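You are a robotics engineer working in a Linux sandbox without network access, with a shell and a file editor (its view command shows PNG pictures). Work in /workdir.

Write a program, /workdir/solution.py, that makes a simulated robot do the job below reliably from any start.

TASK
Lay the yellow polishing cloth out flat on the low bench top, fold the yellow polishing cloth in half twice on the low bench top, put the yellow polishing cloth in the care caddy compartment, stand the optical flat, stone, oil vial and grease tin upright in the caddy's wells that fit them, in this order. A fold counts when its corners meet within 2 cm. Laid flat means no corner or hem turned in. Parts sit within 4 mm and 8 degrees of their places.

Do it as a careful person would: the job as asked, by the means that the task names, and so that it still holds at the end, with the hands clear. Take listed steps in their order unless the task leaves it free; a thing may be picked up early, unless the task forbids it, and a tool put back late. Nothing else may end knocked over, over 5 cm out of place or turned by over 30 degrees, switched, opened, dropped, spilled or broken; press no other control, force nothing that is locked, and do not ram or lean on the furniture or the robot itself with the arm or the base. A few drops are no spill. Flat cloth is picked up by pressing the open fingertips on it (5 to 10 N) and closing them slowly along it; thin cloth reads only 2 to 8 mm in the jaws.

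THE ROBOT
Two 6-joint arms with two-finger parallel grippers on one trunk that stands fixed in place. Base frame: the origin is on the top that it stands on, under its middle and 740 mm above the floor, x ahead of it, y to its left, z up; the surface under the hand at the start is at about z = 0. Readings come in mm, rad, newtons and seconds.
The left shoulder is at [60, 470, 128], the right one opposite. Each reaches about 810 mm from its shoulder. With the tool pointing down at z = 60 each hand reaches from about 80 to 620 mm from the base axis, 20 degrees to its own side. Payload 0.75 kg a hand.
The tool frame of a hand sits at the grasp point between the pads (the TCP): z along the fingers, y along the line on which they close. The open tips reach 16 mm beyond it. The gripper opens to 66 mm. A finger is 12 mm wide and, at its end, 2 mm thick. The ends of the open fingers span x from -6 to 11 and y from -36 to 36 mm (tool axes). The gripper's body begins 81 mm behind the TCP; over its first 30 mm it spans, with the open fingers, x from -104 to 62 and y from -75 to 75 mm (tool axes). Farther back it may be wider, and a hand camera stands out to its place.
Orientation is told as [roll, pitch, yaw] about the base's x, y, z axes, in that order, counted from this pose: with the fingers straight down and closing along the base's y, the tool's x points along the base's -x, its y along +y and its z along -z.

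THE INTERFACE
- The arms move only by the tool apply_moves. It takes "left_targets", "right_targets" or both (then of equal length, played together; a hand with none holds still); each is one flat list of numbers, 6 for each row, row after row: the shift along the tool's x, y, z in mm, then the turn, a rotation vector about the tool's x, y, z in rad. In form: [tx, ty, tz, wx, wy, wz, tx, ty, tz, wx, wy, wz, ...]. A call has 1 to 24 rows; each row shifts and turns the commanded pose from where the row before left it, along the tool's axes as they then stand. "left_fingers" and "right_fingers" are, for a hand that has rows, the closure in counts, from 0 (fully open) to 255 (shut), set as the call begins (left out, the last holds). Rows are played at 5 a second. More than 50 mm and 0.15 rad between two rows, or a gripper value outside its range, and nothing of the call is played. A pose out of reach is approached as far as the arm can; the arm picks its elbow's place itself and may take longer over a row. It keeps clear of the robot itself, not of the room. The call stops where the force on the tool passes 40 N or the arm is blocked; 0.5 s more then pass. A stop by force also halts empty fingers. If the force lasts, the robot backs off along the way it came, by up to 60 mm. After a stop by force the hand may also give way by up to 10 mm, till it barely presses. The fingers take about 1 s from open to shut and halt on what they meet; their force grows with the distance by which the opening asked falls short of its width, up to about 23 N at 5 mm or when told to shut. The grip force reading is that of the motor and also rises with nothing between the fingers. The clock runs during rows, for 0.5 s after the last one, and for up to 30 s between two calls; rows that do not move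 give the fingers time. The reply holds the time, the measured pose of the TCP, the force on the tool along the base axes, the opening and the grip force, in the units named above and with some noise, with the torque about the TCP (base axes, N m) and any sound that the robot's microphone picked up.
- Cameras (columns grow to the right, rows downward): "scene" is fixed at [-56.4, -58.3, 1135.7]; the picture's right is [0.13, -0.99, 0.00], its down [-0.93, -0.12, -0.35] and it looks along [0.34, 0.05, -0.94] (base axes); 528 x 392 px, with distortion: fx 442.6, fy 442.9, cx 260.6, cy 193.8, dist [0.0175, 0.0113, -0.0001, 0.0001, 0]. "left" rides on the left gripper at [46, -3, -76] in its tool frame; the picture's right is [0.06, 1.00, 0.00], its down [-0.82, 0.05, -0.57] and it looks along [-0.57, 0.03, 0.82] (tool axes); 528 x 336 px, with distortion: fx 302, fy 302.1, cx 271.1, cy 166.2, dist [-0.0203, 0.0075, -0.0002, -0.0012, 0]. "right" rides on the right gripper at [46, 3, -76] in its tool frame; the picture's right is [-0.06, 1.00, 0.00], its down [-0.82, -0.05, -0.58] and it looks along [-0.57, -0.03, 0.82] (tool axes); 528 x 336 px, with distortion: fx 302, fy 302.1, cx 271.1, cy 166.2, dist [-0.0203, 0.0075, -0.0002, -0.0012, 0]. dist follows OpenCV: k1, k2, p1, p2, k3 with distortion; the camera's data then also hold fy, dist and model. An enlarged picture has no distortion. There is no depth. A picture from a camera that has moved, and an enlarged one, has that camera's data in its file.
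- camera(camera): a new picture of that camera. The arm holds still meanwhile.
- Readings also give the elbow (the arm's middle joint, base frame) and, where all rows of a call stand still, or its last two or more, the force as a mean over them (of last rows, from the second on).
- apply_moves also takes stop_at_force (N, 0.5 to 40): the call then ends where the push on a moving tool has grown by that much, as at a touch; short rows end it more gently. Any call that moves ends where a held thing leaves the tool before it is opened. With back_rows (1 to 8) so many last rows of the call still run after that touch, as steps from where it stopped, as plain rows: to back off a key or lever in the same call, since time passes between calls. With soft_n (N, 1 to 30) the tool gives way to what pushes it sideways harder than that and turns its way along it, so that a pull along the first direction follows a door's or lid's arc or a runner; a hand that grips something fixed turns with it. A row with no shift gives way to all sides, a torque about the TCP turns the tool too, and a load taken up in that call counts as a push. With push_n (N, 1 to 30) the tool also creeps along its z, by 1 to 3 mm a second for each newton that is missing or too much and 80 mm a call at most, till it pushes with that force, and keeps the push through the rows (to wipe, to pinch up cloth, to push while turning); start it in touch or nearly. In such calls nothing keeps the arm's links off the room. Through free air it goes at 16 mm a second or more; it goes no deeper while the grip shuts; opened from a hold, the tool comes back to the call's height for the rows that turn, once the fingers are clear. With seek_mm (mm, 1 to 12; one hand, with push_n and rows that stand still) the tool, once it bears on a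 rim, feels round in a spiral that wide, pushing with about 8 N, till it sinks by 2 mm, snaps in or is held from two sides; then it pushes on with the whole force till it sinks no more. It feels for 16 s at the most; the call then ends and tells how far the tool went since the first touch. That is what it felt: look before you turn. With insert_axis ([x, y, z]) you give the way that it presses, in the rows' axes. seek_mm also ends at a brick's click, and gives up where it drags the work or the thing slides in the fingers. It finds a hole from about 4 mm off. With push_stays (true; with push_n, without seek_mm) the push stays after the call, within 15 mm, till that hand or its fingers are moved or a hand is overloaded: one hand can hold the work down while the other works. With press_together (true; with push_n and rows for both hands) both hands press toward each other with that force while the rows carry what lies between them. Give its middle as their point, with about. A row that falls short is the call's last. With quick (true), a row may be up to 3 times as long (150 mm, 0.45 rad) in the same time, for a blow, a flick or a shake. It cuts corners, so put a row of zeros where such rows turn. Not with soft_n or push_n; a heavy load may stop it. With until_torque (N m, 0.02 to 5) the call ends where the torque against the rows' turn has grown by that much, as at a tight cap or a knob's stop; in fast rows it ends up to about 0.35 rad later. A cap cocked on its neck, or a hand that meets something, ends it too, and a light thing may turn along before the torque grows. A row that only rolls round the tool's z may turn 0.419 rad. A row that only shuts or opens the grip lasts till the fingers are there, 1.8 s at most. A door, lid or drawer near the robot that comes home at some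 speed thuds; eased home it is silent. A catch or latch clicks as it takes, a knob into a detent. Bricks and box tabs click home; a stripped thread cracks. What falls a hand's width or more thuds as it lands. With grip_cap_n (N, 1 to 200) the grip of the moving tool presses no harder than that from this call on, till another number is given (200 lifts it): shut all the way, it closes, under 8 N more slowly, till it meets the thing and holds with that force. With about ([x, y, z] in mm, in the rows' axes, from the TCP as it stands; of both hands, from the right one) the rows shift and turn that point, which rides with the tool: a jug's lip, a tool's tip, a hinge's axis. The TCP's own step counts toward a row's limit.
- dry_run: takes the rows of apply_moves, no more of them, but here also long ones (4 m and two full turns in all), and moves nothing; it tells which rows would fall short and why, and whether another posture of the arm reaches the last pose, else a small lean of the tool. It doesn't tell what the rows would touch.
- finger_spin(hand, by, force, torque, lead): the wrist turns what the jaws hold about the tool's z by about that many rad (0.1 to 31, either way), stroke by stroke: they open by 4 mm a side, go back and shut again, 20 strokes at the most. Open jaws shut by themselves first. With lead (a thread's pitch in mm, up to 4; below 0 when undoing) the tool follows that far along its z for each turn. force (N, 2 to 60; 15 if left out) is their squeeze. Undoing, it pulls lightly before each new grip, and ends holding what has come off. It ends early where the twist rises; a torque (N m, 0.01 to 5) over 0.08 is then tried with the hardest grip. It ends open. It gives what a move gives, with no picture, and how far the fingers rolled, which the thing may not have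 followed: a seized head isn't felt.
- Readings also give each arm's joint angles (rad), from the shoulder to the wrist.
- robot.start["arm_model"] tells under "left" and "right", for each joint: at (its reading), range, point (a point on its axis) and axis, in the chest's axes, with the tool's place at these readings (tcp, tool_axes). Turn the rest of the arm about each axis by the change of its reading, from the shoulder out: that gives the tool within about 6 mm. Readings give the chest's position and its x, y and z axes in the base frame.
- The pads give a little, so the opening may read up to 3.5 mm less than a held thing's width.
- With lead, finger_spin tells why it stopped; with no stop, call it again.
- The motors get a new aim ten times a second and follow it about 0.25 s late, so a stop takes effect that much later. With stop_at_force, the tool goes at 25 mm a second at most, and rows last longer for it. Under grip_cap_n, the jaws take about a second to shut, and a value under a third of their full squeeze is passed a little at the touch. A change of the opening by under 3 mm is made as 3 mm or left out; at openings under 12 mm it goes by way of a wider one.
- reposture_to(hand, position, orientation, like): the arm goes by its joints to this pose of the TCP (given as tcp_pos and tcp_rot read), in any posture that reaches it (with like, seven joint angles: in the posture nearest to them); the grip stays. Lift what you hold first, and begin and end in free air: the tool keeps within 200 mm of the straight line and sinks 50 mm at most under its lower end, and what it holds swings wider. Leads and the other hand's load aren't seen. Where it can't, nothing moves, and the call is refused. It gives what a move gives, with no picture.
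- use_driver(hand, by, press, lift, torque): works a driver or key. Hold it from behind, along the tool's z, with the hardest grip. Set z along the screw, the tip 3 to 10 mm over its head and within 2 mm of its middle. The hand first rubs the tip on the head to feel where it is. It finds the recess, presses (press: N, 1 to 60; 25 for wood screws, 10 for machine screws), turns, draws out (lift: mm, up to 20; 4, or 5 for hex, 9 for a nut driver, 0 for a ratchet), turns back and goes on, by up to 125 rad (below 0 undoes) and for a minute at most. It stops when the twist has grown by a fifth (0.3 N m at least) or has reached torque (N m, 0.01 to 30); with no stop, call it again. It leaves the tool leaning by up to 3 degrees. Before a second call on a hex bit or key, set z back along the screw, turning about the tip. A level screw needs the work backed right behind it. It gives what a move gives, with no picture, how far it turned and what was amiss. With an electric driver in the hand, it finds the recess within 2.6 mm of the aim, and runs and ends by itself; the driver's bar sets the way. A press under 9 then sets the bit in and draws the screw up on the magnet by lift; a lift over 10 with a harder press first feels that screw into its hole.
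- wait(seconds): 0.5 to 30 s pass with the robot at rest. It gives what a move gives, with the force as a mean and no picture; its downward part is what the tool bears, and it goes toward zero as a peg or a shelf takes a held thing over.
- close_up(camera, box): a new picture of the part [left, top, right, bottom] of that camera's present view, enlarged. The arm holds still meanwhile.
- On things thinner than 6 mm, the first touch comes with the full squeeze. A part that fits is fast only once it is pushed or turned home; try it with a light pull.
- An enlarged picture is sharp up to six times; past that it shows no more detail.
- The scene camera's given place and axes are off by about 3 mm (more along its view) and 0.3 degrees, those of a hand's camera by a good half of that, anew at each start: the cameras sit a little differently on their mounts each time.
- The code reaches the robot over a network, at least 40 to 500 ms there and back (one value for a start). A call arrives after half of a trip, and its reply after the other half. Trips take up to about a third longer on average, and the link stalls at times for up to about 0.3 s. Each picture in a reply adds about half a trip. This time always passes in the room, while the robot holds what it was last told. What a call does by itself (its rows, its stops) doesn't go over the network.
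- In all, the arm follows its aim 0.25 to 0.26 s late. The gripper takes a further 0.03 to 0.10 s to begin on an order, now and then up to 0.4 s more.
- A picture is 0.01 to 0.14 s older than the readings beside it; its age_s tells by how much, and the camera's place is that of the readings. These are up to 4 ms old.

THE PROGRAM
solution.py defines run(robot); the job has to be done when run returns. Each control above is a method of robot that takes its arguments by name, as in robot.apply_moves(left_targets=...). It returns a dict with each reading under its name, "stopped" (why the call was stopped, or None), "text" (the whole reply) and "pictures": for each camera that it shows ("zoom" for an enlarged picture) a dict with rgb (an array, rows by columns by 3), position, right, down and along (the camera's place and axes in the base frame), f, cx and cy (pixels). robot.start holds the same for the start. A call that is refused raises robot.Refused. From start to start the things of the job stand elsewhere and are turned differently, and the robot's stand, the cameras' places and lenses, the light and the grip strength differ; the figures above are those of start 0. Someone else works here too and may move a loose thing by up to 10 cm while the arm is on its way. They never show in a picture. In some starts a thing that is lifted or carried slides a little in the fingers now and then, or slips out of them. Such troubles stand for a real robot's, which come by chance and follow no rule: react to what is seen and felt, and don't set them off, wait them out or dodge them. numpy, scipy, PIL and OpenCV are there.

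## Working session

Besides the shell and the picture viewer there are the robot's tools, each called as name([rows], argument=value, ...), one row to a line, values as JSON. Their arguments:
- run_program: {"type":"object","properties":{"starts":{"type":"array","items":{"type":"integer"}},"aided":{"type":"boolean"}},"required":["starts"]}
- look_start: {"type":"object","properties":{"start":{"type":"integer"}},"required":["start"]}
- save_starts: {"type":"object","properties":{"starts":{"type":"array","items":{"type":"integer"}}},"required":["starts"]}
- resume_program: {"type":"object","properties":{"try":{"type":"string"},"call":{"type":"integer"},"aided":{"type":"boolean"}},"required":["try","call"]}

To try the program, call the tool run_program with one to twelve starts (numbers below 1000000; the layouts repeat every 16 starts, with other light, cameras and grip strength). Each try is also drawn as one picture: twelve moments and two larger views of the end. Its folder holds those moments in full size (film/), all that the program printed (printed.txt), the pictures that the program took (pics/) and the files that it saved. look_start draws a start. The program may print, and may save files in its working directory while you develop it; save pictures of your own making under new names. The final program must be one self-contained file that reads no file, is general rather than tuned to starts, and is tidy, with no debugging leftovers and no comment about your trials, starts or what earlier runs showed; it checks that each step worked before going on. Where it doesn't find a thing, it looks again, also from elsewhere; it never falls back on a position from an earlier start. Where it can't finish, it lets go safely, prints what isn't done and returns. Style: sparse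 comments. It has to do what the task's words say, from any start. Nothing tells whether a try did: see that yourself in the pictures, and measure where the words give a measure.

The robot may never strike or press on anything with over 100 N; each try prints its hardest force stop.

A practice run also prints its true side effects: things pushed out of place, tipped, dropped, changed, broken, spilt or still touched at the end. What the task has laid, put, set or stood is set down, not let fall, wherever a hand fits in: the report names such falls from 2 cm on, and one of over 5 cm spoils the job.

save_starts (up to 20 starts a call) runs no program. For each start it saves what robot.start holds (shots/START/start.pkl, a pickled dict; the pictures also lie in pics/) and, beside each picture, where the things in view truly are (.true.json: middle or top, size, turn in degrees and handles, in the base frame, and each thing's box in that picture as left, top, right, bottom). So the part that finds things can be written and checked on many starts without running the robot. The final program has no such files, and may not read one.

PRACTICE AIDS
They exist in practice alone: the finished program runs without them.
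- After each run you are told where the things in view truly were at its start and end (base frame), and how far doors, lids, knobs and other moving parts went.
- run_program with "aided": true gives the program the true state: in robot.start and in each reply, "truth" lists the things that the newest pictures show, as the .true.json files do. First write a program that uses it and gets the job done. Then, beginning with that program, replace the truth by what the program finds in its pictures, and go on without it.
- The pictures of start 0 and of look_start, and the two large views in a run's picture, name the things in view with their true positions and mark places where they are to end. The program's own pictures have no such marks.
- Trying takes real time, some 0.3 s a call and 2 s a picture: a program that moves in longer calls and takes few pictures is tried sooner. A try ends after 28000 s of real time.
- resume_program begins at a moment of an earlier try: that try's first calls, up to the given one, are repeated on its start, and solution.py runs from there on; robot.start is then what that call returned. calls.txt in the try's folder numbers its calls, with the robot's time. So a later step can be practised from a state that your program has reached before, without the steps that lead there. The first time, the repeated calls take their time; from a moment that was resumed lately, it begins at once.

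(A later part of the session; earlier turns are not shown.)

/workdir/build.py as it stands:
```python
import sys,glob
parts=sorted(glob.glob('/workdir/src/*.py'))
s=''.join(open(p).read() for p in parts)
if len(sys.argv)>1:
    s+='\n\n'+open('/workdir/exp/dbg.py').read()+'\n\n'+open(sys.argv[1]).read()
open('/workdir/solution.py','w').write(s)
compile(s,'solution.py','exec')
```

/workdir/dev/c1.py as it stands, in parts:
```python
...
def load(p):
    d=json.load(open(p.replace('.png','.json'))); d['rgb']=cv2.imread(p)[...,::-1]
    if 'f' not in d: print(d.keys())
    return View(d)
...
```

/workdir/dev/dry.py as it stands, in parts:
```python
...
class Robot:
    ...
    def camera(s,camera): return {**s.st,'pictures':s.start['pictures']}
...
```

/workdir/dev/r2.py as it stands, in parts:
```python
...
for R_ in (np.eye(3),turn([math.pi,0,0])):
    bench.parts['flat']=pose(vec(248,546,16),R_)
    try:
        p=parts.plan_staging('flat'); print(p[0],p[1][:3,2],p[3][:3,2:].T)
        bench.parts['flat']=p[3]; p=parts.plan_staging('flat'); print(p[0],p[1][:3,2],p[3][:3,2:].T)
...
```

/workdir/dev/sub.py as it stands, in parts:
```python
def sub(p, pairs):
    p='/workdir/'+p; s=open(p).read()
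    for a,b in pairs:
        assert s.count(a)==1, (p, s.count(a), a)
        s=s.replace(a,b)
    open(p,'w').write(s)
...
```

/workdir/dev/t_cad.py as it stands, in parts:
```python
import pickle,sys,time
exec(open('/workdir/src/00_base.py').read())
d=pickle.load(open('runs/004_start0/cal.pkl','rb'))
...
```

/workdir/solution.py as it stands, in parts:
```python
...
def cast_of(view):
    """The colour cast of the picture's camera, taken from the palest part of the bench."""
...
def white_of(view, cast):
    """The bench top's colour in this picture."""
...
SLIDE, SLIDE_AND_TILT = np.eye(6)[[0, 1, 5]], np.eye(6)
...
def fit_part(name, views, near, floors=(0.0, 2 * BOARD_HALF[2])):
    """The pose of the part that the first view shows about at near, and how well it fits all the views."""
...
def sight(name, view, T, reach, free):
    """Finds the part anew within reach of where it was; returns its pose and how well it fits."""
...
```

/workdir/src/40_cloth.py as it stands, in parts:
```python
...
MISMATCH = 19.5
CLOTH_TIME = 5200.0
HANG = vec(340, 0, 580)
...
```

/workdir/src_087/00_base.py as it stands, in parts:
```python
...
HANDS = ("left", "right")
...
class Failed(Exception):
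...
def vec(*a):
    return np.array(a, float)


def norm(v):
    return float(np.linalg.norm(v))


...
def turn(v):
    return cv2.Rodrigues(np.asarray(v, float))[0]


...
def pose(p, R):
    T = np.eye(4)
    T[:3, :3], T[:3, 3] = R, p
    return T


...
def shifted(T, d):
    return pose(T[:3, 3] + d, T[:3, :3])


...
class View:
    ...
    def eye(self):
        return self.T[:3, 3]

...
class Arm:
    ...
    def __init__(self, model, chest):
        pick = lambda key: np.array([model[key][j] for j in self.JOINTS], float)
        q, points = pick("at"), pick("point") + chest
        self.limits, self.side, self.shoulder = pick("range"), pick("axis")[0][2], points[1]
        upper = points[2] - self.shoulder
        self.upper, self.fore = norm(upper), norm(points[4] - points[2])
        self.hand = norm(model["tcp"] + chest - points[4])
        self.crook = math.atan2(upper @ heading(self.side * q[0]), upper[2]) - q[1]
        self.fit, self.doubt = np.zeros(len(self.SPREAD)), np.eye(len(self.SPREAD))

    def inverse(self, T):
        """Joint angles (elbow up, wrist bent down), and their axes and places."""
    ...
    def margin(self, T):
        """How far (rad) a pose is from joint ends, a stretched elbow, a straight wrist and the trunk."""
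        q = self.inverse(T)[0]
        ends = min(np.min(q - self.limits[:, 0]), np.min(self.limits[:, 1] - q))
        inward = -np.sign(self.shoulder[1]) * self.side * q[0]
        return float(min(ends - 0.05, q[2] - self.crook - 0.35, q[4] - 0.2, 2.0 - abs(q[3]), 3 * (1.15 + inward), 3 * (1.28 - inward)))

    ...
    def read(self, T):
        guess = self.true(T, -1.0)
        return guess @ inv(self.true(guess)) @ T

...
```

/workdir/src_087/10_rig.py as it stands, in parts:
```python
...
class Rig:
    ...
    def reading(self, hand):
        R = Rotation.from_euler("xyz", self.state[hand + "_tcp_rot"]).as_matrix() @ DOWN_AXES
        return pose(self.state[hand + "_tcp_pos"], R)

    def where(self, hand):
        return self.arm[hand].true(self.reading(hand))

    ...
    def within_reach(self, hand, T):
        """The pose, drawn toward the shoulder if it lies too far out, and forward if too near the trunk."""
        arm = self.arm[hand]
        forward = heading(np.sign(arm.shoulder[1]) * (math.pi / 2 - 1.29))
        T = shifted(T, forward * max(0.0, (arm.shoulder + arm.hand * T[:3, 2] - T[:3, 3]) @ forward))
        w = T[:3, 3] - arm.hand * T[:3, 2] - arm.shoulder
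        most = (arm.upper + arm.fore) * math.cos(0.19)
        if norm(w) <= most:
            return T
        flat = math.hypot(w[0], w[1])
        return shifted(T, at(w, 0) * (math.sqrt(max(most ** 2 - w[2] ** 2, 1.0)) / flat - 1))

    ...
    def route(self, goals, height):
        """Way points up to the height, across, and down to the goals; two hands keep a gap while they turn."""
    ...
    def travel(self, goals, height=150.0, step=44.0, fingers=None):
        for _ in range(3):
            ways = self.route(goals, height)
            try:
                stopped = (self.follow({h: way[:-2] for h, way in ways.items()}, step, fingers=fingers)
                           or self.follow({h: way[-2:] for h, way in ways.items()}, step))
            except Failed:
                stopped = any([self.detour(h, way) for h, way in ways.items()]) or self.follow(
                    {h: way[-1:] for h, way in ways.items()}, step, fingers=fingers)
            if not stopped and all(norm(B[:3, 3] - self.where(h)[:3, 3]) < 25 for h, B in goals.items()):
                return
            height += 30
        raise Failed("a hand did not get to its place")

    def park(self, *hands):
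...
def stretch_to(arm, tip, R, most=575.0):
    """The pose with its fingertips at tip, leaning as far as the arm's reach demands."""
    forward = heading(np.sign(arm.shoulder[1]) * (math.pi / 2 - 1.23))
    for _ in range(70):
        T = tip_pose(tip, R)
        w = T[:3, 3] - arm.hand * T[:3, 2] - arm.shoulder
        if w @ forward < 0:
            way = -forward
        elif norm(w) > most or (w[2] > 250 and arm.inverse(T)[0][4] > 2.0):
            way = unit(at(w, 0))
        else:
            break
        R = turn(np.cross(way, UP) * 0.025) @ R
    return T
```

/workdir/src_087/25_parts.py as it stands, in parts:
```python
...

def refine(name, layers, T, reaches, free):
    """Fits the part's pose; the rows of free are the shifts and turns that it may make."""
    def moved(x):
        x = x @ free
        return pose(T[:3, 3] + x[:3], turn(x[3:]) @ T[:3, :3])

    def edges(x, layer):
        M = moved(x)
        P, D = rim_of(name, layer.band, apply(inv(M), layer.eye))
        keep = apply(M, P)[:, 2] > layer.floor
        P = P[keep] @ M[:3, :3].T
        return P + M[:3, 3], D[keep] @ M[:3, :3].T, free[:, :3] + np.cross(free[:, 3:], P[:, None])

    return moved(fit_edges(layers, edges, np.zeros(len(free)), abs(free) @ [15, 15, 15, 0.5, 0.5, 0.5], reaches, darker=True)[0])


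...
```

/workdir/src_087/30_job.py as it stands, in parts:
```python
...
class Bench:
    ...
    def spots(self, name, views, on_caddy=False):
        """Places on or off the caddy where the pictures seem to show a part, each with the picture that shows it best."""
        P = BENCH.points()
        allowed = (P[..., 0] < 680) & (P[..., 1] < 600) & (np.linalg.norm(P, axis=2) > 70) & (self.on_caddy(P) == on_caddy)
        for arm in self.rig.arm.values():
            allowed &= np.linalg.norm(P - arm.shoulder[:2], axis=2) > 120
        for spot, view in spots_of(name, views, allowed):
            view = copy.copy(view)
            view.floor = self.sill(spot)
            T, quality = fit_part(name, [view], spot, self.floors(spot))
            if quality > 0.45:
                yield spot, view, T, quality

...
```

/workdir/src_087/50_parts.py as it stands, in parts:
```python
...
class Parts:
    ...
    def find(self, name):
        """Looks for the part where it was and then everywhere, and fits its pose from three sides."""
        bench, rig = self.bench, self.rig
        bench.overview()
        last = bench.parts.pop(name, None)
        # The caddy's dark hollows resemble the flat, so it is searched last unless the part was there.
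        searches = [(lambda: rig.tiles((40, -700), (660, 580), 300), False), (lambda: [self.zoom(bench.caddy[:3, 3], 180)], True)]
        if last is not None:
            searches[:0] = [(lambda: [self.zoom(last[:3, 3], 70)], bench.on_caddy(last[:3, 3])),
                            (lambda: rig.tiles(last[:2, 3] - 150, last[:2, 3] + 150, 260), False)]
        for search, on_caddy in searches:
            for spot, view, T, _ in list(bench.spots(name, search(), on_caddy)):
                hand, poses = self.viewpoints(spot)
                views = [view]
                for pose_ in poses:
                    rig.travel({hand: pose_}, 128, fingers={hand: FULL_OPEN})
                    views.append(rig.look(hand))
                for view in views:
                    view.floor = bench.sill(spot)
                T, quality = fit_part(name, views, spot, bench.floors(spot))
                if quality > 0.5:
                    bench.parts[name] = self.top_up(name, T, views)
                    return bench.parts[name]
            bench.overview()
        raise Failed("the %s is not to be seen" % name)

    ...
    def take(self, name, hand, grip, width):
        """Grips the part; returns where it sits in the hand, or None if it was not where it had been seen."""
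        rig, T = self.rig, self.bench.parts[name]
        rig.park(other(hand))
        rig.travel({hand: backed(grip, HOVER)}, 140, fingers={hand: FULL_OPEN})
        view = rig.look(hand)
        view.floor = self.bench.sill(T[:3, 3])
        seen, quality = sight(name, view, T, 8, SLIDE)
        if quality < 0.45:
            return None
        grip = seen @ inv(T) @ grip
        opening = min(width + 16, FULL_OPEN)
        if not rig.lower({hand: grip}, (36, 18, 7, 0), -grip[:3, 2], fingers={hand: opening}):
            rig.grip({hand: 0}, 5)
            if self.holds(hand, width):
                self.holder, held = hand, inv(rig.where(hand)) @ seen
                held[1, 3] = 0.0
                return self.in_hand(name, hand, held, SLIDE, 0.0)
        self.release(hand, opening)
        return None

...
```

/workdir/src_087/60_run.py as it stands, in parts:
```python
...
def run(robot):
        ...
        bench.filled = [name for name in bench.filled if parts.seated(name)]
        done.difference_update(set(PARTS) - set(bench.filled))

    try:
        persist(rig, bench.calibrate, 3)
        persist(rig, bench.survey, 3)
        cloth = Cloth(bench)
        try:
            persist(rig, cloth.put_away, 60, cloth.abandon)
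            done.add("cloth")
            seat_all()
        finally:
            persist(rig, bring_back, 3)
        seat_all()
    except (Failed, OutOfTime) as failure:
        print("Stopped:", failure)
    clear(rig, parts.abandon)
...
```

```bash
cd /workdir/dev; cat > ed.py <<'E'
from sub import *
sub('src/00_base.py',[('''        self.fit, self.doubt = np.zeros(len(self.SPREAD)), np.eye(len(self.SPREAD))
''','''        self.fit, self.doubt = np.zeros(len(self.SPREAD)), np.eye(len(self.SPREAD))
        self.reserve = 0.0
'''),('''        return float(min(ends - 0.05, q[2] - self.crook - 0.35, q[4] - 0.2,''','''        bend = q[2] - self.crook - 2 * math.acos(math.cos(0.175) - self.reserve / (self.upper + self.fore))
        return float(min(ends - 0.05, bend, q[4] - 0.2,''')])
sub('src/10_rig.py',[('most = (arm.upper + arm.fore) * math.cos(0.19)','most = (arm.upper + arm.fore) * math.cos(0.19) - arm.reserve'),
('elif norm(w) > most or','elif norm(w) > most - arm.reserve or'),
('''        for _ in range(3):
            ways = self.route(goals, height)
''','''        for within in (25, 32, 39):
            ways = self.route(goals, height)
'''),
('''self.where(h)[:3, 3]) < 25 for h, B in goals.items()):
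                return
            height += 30
        raise Failed("a hand did not get to its place")
''','''self.where(h)[:3, 3]) < within for h, B in goals.items()):
                return
            height += 30
        for hand in goals:
            arm = self.arm[hand]
            if arm.inverse(self.reading(hand))[0][2] - arm.crook < 0.5:
                arm.reserve = min(arm.reserve + 8, 24)
        raise Failed("a hand did not get to its place")
''')])
E
python3 ed.py; cd ..; python3 build.py; cat >> solution.py <<'E'

CLOTH_TIME = 1e9
_init = Rig.__init__
def _i(self, robot):
    for c in HANDS: robot.start["pictures"][c] = robot.camera(camera=c)["pictures"][c]
    _init(self, robot)
Rig.__init__ = _i
_call = Rig.call
class Stop(BaseException): pass
def _c(self, name, **a):
    if time.monotonic() - self.begun > 190: raise Stop
    r = _call(self, name, **a)
    odd = [l for l in r["text"].split("\n") if "reach" in l or "short" in l]
    if r["stopped"] or odd: print("  ", r["time_s"], name, r["stopped"], odd)
    return r
Rig.call = _c
_travel = Rig.travel
def _t(self, goals, *a, **k):
    try: _travel(self, goals, *a, **k)
    finally:
        wd = lambda arm, T: round(norm(T[:3, 3] - arm.hand * T[:3, 2] - arm.shoulder))
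        print(self.state["time_s"], [(h, B[:3, 3].round().tolist(), (self.where(h) - B)[:3, 3].round().tolist(), wd(self.arm[h], B), wd(self.arm[h], self.arm[h].read(B)), wd(self.arm[h], self.reading(h)), round(self.arm[h].upper + self.arm[h].fore), self.arm[h].reserve) for h, B in goals.items()])
Rig.travel = _t
_run = run
def run(robot):
    try: _run(robot)
    except Stop: pass
E
cat > dev/r5.py <<'E'
from c1 import *
R='../runs/087_start75/pics/'
W=white_of(load(R+'659_scene.png'),cast_of(load(R+'000_scene.png'))); cl=cast_of(load(R+'000_left.png'))
T0=pose(vec(221,36,18),turn([math.pi,0,0]))
z=load(R+'633_zoom.png'); z.white=W; z.floor=-np.inf
T,q=fit_part('tin',[z],vec(221,36,25),(0.0,)); print('scene',T[:3,3],T[:3,2],q, sight('tin',z,T0,8,SLIDE)[1])
vs=[z]; Ts=sight('tin',z,T0,8,SLIDE)[0]
for n in (637,640,652,655):
    v=load(R+'%d_left.png'%n); v.white=white_of(v,cl); v.floor=-np.inf
    T,q=sight('tin',v,T0,25,SLIDE); print(n,T[:3,3],q); v.T=shifted(v.T,Ts[:3,3]-T[:3,3]); vs.append(v)
for s in (vs[:3],vs[:1]+vs[3:]):
    T,q=fit_part('tin',s,vec(221,36,25),(0.0,)); print('all',T[:3,3],T[:3,2],q)
E
(cd dev; python3 r5.py > r5.txt 2>&1 &)
```

```text
(no output)
```

resume_program(try="087_start70", call=120, aided=true)

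```text
start 70: the program crashed; ended at 205 s after 2 calls; force stops 0; side effects: none; picture: runs/089_start70/film.png
truly, at the start (base frame, mm): yellow polishing cloth middle [459.0, 325.0, 19.0], its own corners [[507.0, 325.0, 1.0], [455.0, 419.0, 1.0], [518.0, 327.0, 14.0], [424.0, 189.0, 1.0]], 21% lying open; low bench top top [230.0, -200.0, 0.0], turned 90.0 degrees; care caddy compartment top [388.0, -300.0, 5.0], turned -84.0 degrees; wooden care caddy middle [423.0, -296.0, 11.0], turned -84.0 degrees; round optical flat middle [293.0, 235.0, 34.0], turned 90.0 degrees; red deburring stone middle [229.0, 220.0, 35.0], turned -28.0 degrees; small oil vial middle [217.0, 144.0, 14.0], turned -70.0 degrees; small grease tin middle [269.0, 310.0, 36.0], turned 144.0 degrees; grey care kit board middle [251.0, 276.0, 9.0], turned 110.0 degrees
truly, at the end (base frame, mm): yellow polishing cloth middle [272.0, -110.0, 10.0], its own corners [[386.0, -101.0, 3.0], [185.0, 81.0, 20.0], [434.0, -103.0, 1.0], [204.0, -317.0, 6.0]], 52% lying open; care caddy compartment top [377.0, -515.0, 5.0], turned -83.0 degrees; wooden care caddy middle [411.0, -510.0, 11.0], turned -83.0 degrees; round optical flat middle [293.0, 235.0, 34.0], turned 90.0 degrees; red deburring stone middle [229.0, 220.0, 35.0], turned -28.0 degrees; small oil vial middle [217.0, 144.0, 14.0], turned -70.0 degrees; grey care kit board middle [251.0, 276.0, 9.0], turned 110.0 degrees
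Traceback (most recent call last):
  File "solution.py", line 2403, in run
    try: _run(robot)
         ~~~~^^^^^^^
  File "solution.py", line 2344, in run
    rig = Rig(robot)
  File "solution.py", line 2383, in _i
    _init(self, robot)
    ~~~~~^^^^^^^^^^^^^
  File "solution.py", line 307, in __init__
    self.cast = {camera: cast_of(View(robot.start["pictures"][camera])) for camera in ("scene", *HANDS)}
                                      ~~~~~~~~~~~~~~~~~~~~~~~^^^^^^^^
KeyError: 'scene'
```

```bash
cd /workdir; sed -i 's/^CLOTH_TIME = 5200.0/CLOTH_TIME = 21000.0/' src/40_cloth.py; python3 build.py; cat dev/r5.txt; cat runs/089_start70/printed.txt | cut -c1-260 | tail -60
```

```text
scene [219.59  34.9   18.  ] [ 0. -0. -1.] 0.4671579542614165 0.461957159496489
637 [214.39  30.55  18.  ] 0.5374904360089984
640 [215.17  33.93  18.  ] 0.42115897224062965
652 [214.49  30.52  18.  ] 0.5798858460925874
655 [214.86  34.25  18.  ] 0.41897246951148626
all [219.77  35.02  18.  ] [ 0.  0. -1.] 0.46942447480701266
all [219.83  34.9   18.  ] [ 0. -0. -1.] 0.4854356674920945
Traceback (most recent call last):
  File "solution.py", line 2403, in run
    try: _run(robot)
         ~~~~^^^^^^^
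  File "solution.py", line 2344, in run
    rig = Rig(robot)
  File "solution.py", line 2383, in _i
    _init(self, robot)
    ~~~~~^^^^^^^^^^^^^
  File "solution.py", line 307, in __init__
    self.cast = {camera: cast_of(View(robot.start["pictures"][camera])) for camera in ("scene", *HANDS)}
                                      ~~~~~~~~~~~~~~~~~~~~~~~^^^^^^^^
KeyError: 'scene'
```

```bash
cd /workdir/dev; cat > ed.py <<'E'
from sub import *
sub('src/25_parts.py',[('''def refine(name, layers''','''def convincing(T, quality, needed):
    """Whether a fit is good enough; a part that stands on its head shows less of its colour."""
    return quality > needed * (0.7 if T[2, 2] < -0.97 else 1.0)


def refine(name, layers''')])
sub('src/30_job.py',[('            if quality > 0.45:\n','            if convincing(T, quality, 0.45):\n')])
sub('src/50_parts.py',[('                if quality > 0.5:\n','                if convincing(T, quality, 0.5):\n'),('        if quality < 0.45:\n','        if not convincing(seen, quality, 0.45):\n')])
sub('src/60_run.py',[('cloth.put_away, 60,','cloth.put_away, 200,')])
E
python3 ed.py; cd ..; python3 build.py; python3 dev/unused.py; cp solution.py final_a.py
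sed -n '/^CLOTH_TIME = 1e9/,$p' runs/089_start70/solution.py | sed 's/for c in HANDS: robot.start/for c in ("scene", *HANDS): robot.start/; s/> 190/> 200/' > dev/tail.py; cat dev/tail.py >> solution.py
cd dev; sed -i "s/bench.parts\['flat'\]=pose(vec(248,546,16),R_)/bench.parts.pop('flat',0); bench.parts['tin']=pose(vec(221,36,18),R_)/; s/plan_staging('flat')/plan_staging('tin')/g; s/bench.parts\['flat'\]=p/bench.parts['tin']=p/" r2.py; cp r2.py r6.py; (sleep 2; python3 r6.py > r6.txt 2>&1 &)
```

```text
unused globals []
unread attrs set()
long lines []
```

resume_program(try="087_start70", call=120, aided=true)

```text
start 70: the program ran to its end; ended at 396 s after 106 calls; force stops 0; side effects: none; picture: runs/090_start70/film.png
truly, at the start (base frame, mm): yellow polishing cloth middle [459.0, 325.0, 19.0], its own corners [[507.0, 325.0, 1.0], [455.0, 419.0, 1.0], [518.0, 327.0, 14.0], [424.0, 189.0, 1.0]], 21% lying open; low bench top top [230.0, -200.0, 0.0], turned 90.0 degrees; care caddy compartment top [388.0, -300.0, 5.0], turned -84.0 degrees; wooden care caddy middle [423.0, -296.0, 11.0], turned -84.0 degrees; round optical flat middle [293.0, 235.0, 34.0], turned 90.0 degrees; red deburring stone middle [229.0, 220.0, 35.0], turned -28.0 degrees; small oil vial middle [217.0, 144.0, 14.0], turned -70.0 degrees; small grease tin middle [269.0, 310.0, 36.0], turned 144.0 degrees; grey care kit board middle [251.0, 276.0, 9.0], turned 110.0 degrees
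truly, at the end (base frame, mm): yellow polishing cloth middle [340.0, -74.0, 2.0], its own corners [[508.0, 75.0, 1.0], [482.0, -241.0, 2.0], [176.0, -222.0, 1.0], [199.0, 77.0, 1.0]], 98% lying open; low bench top top [230.0, -200.0, 0.0], turned 90.0 degrees; care caddy compartment top [377.0, -515.0, 5.0], turned -83.0 degrees; wooden care caddy middle [411.0, -510.0, 11.0], turned -83.0 degrees; round optical flat middle [293.0, 235.0, 34.0], turned 90.0 degrees; red deburring stone middle [229.0, 220.0, 35.0], turned -28.0 degrees; small oil vial middle [217.0, 144.0, 14.0], turned -70.0 degrees; small grease tin middle [269.0, 310.0, 36.0], turned 144.0 degrees; grey care kit board middle [251.0, 276.0, 9.0], turned 110.0 degrees
213.6 [('left', [204.0, 722.0, 250.0], [-1.0, 0.0, -0.0], 433, 433, 433, 606, 0.0), ('right', [204.0, -722.0, 250.0], [1.0, 0.0, -0.0], 433, 433, 434, 606, 0.0)]
225.4 [('left', [400.0, 170.0, 130.0], [3.0, -2.0, 5.0], 496, 496, 500, 606, 0.0)]
230.9 [('left', [260.0, 60.0, 130.0], [-0.0, -0.0, 7.0], 439, 451, 452, 606, 0.0)]
235.9 [('left', [200.0, 120.0, 130.0], [-0.0, -1.0, 5.0], 456, 468, 471, 606, 0.0)]
242.8 [('left', [204.0, 722.0, 250.0], [-2.0, -1.0, -4.0], 433, 436, 434, 606, 0.0)]
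250.6 [('right', [190.0, -110.0, 130.0], [1.0, 4.0, 5.0], 433, 433, 436, 606, 0.0)]
256.0 [('right', [270.0, 50.0, 130.0], [1.0, 3.0, 6.0], 516, 512, 515, 606, 0.0)]
262.4 [('right', [290.0, -30.0, 130.0], [-1.0, -0.0, 4.0], 493, 487, 489, 606, 0.0)]
271.9 [('right', [204.0, -722.0, 250.0], [-3.0, 2.0, -3.0], 433, 435, 433, 606, 0.0)]
283.5 [('left', [204.0, 51.0, 65.0], [1.0, -2.0, 4.0], 486, 497, 500, 606, 0.0), ('right', [398.0, -106.0, 66.0], [4.0, 0.0, 5.0], 516, 506, 510, 606, 0.0)]
   323.2 apply_moves stopped in row 3 (left hand): the held thing left the tool; the commanded pose is now the measured one []
335.7 [('left', [204.0, 722.0, 250.0], [-1.0, -0.0, -0.0], 433, 436, 435, 606, 0.0), ('right', [204.0, -722.0, 250.0], [-1.0, 1.0, -1.0], 433, 435, 434, 606, 0.0)]
346.3 [('left', [238.0, -149.0, 65.0], [2.0, -2.0, 5.0], 555, 565, 567, 606, 0.0), ('right', [495.0, -184.0, 66.0], [4.0, -0.0, 5.0], 539, 530, 534, 606, 0.0)]
395.5 [('left', [204.0, 722.0, 250.0], [157.0, -133.0, -23.0], 433, 436, 454, 606, 0.0), ('right', [204.0, -722.0, 250.0], [119.0, 137.0, -19.0], 433, 435, 418, 606, 0.0)]
395.5 [('left', [204.0, 722.0, 250.0], [157.0, -133.0, -23.0], 433, 436, 454, 606, 0.0), ('right', [204.0, -722.0, 250.0], [119.0, 137.0, -19.0], 433, 435, 418, 606, 0.0)]
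```

```bash
cd /workdir; cp final_a.py solution.py; cat dev/r6.txt; cat runs/090_start70/printed.txt | cut -c1-260 | tail -70
```

```text
[ 409.91 -468.44    0.  ]
[248. 524.  25.] [244.22 547.42  16.  ] [0. 0. 1.] 0.8367244175502232
left [-0.  0. -1.] [[  0.   0.   1.]
 [274.   0.  18.]]
left [-0.  0. -1.] [[  0.   0.   1.]
 [274.   0.  18.]]
left [ 0.   -0.62 -0.78] [[ -0.  -1.  -0.]
 [274.   0.  18.]]
right [ 0.    0.78 -0.62] [[ -0.   0.   1.]
 [274.   0.  18.]]
left
213.6 [('left', [204.0, 722.0, 250.0], [-1.0, 0.0, -0.0], 433, 433, 433, 606, 0.0), ('right', [204.0, -722.0, 250.0], [1.0, 0.0, -0.0], 433, 433, 434, 606, 0.0)]
225.4 [('left', [400.0, 170.0, 130.0], [3.0, -2.0, 5.0], 496, 496, 500, 606, 0.0)]
230.9 [('left', [260.0, 60.0, 130.0], [-0.0, -0.0, 7.0], 439, 451, 452, 606, 0.0)]
235.9 [('left', [200.0, 120.0, 130.0], [-0.0, -1.0, 5.0], 456, 468, 471, 606, 0.0)]
242.8 [('left', [204.0, 722.0, 250.0], [-2.0, -1.0, -4.0], 433, 436, 434, 606, 0.0)]
250.6 [('right', [190.0, -110.0, 130.0], [1.0, 4.0, 5.0], 433, 433, 436, 606, 0.0)]
256.0 [('right', [270.0, 50.0, 130.0], [1.0, 3.0, 6.0], 516, 512, 515, 606, 0.0)]
262.4 [('right', [290.0, -30.0, 130.0], [-1.0, -0.0, 4.0], 493, 487, 489, 606, 0.0)]
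271.9 [('right', [204.0, -722.0, 250.0], [-3.0, 2.0, -3.0], 433, 435, 433, 606, 0.0)]
283.5 [('left', [204.0, 51.0, 65.0], [1.0, -2.0, 4.0], 486, 497, 500, 606, 0.0), ('right', [398.0, -106.0, 66.0], [4.0, 0.0, 5.0], 516, 506, 510, 606, 0.0)]
   323.2 apply_moves stopped in row 3 (left hand): the held thing left the tool; the commanded pose is now the measured one []
335.7 [('left', [204.0, 722.0, 250.0], [-1.0, -0.0, -0.0], 433, 436, 435, 606, 0.0), ('right', [204.0, -722.0, 250.0], [-1.0, 1.0, -1.0], 433, 435, 434, 606, 0.0)]
346.3 [('left', [238.0, -149.0, 65.0], [2.0, -2.0, 5.0], 555, 565, 567, 606, 0.0), ('right', [495.0, -184.0, 66.0], [4.0, -0.0, 5.0], 539, 530, 534, 606, 0.0)]
395.5 [('left', [204.0, 722.0, 250.0], [157.0, -133.0, -23.0], 433, 436, 454, 606, 0.0), ('right', [204.0, -722.0, 250.0], [119.0, 137.0, -19.0], 433, 435, 418, 606, 0.0)]
395.5 [('left', [204.0, 722.0, 250.0], [157.0, -133.0, -23.0], 433, 436, 454, 606, 0.0), ('right', [204.0, -722.0, 250.0], [119.0, 137.0, -19.0], 433, 435, 418, 606, 0.0)]
```

```bash
cd /workdir; cmp solution.py final_a.py && echo same; python3 -m py_compile solution.py && echo compiled; wc -l solution.py; grep -nE "open\(|pickle|truth|imwrite|np\.save|np\.load" solution.py | head; tail -40 solution.py
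```

```text
same
compiled
2382 solution.py
            reason = trouble
            clear(rig, put_down)
    raise Failed(reason)


def run(robot):
    rig = Rig(robot)
    bench = Bench(rig)
    parts, done = Parts(bench), set()

    def seat_all():
        for name in PARTS:
            if name not in done:
                persist(rig, lambda: parts.seat(name), 3, parts.abandon)
                done.add(name)

    def bring_back():
        bench.slide_caddy(lambda: bench.home)
        done.add("caddy")
        if "cloth" in done and not cloth.still_stowed():
            done.discard("cloth")
        bench.filled = [name for name in bench.filled if parts.seated(name)]
        done.difference_update(set(PARTS) - set(bench.filled))

    try:
        persist(rig, bench.calibrate, 3)
        persist(rig, bench.survey, 3)
        cloth = Cloth(bench)
        try:
            persist(rig, cloth.put_away, 200, cloth.abandon)
            done.add("cloth")
            seat_all()
        finally:
            persist(rig, bring_back, 3)
        seat_all()
    except (Failed, OutOfTime) as failure:
        print("Stopped:", failure)
    clear(rig, parts.abandon)
    undone = [words for key, words in GOALS.items() if key not in done]
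    print("Not done: " + "; ".join(undone) if undone else "Done.")
```

```bash
cd /workdir; grep -nE "#" solution.py | head -60; echo ----; grep -nE "^(import|from) " solution.py; echo ----; grep -nE "print\(" solution.py; echo ----; python3 -c "import solution; print(callable(solution.run))"
```

```text
30:# ---------------------------------------------------------------- geometry
96:# ---------------------------------------------------------------- cameras
224:# ---------------------------------------------------------------- arms
295:# ---------------------------------------------------------------- motion and looking
606:# ---------------------------------------------------------------- finding things
939:# ---------------------------------------------------------------- finding the parts
944:# Coloured bands: colour, radius, lower and upper end, and whether each end's face shows that colour.
1165:# ---------------------------------------------------------------- the bench and the caddy
1410:# ---------------------------------------------------------------- the cloth
1426:# The second fold swings one end of the strip about its middle: bearing and rise in degrees, and slack.
1493:        # Pressing makes the soft arm creep away from its shoulder.
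1552:    # ------------------------------------------------------------ bringing the corners out
1655:    # ------------------------------------------------------------ two hands
1779:        # Doubled hems cast shade as folds do, so the legs of a triangle are taken on trust.
1848:    # ------------------------------------------------------------ folding
1992:# ---------------------------------------------------------------- standing the parts in their wells
2077:        # The caddy's dark hollows resemble the flat, so it is searched last unless the part was there.
2279:        # The dark flat hardly stands out from its well; if it does not show, the push to the floor has to tell.
2311:# ---------------------------------------------------------------- the job
----
1:import copy
2:import itertools
3:import math
4:import time
6:import cv2
7:import numpy as np
8:from scipy import ndimage, optimize
9:from scipy.spatial.transform import Rotation
----
1920:        print("The cloth's corners lie about %.0f mm apart %s." % (gap, "in the compartment" if z else "on the bench"))
2330:            print("Trouble while clearing the bench:", trouble)
2342:            print("Trouble:", trouble)
2379:        print("Stopped:", failure)
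2382:    print("Not done: " + "; ".join(undone) if undone else "Done.")
----
True
```

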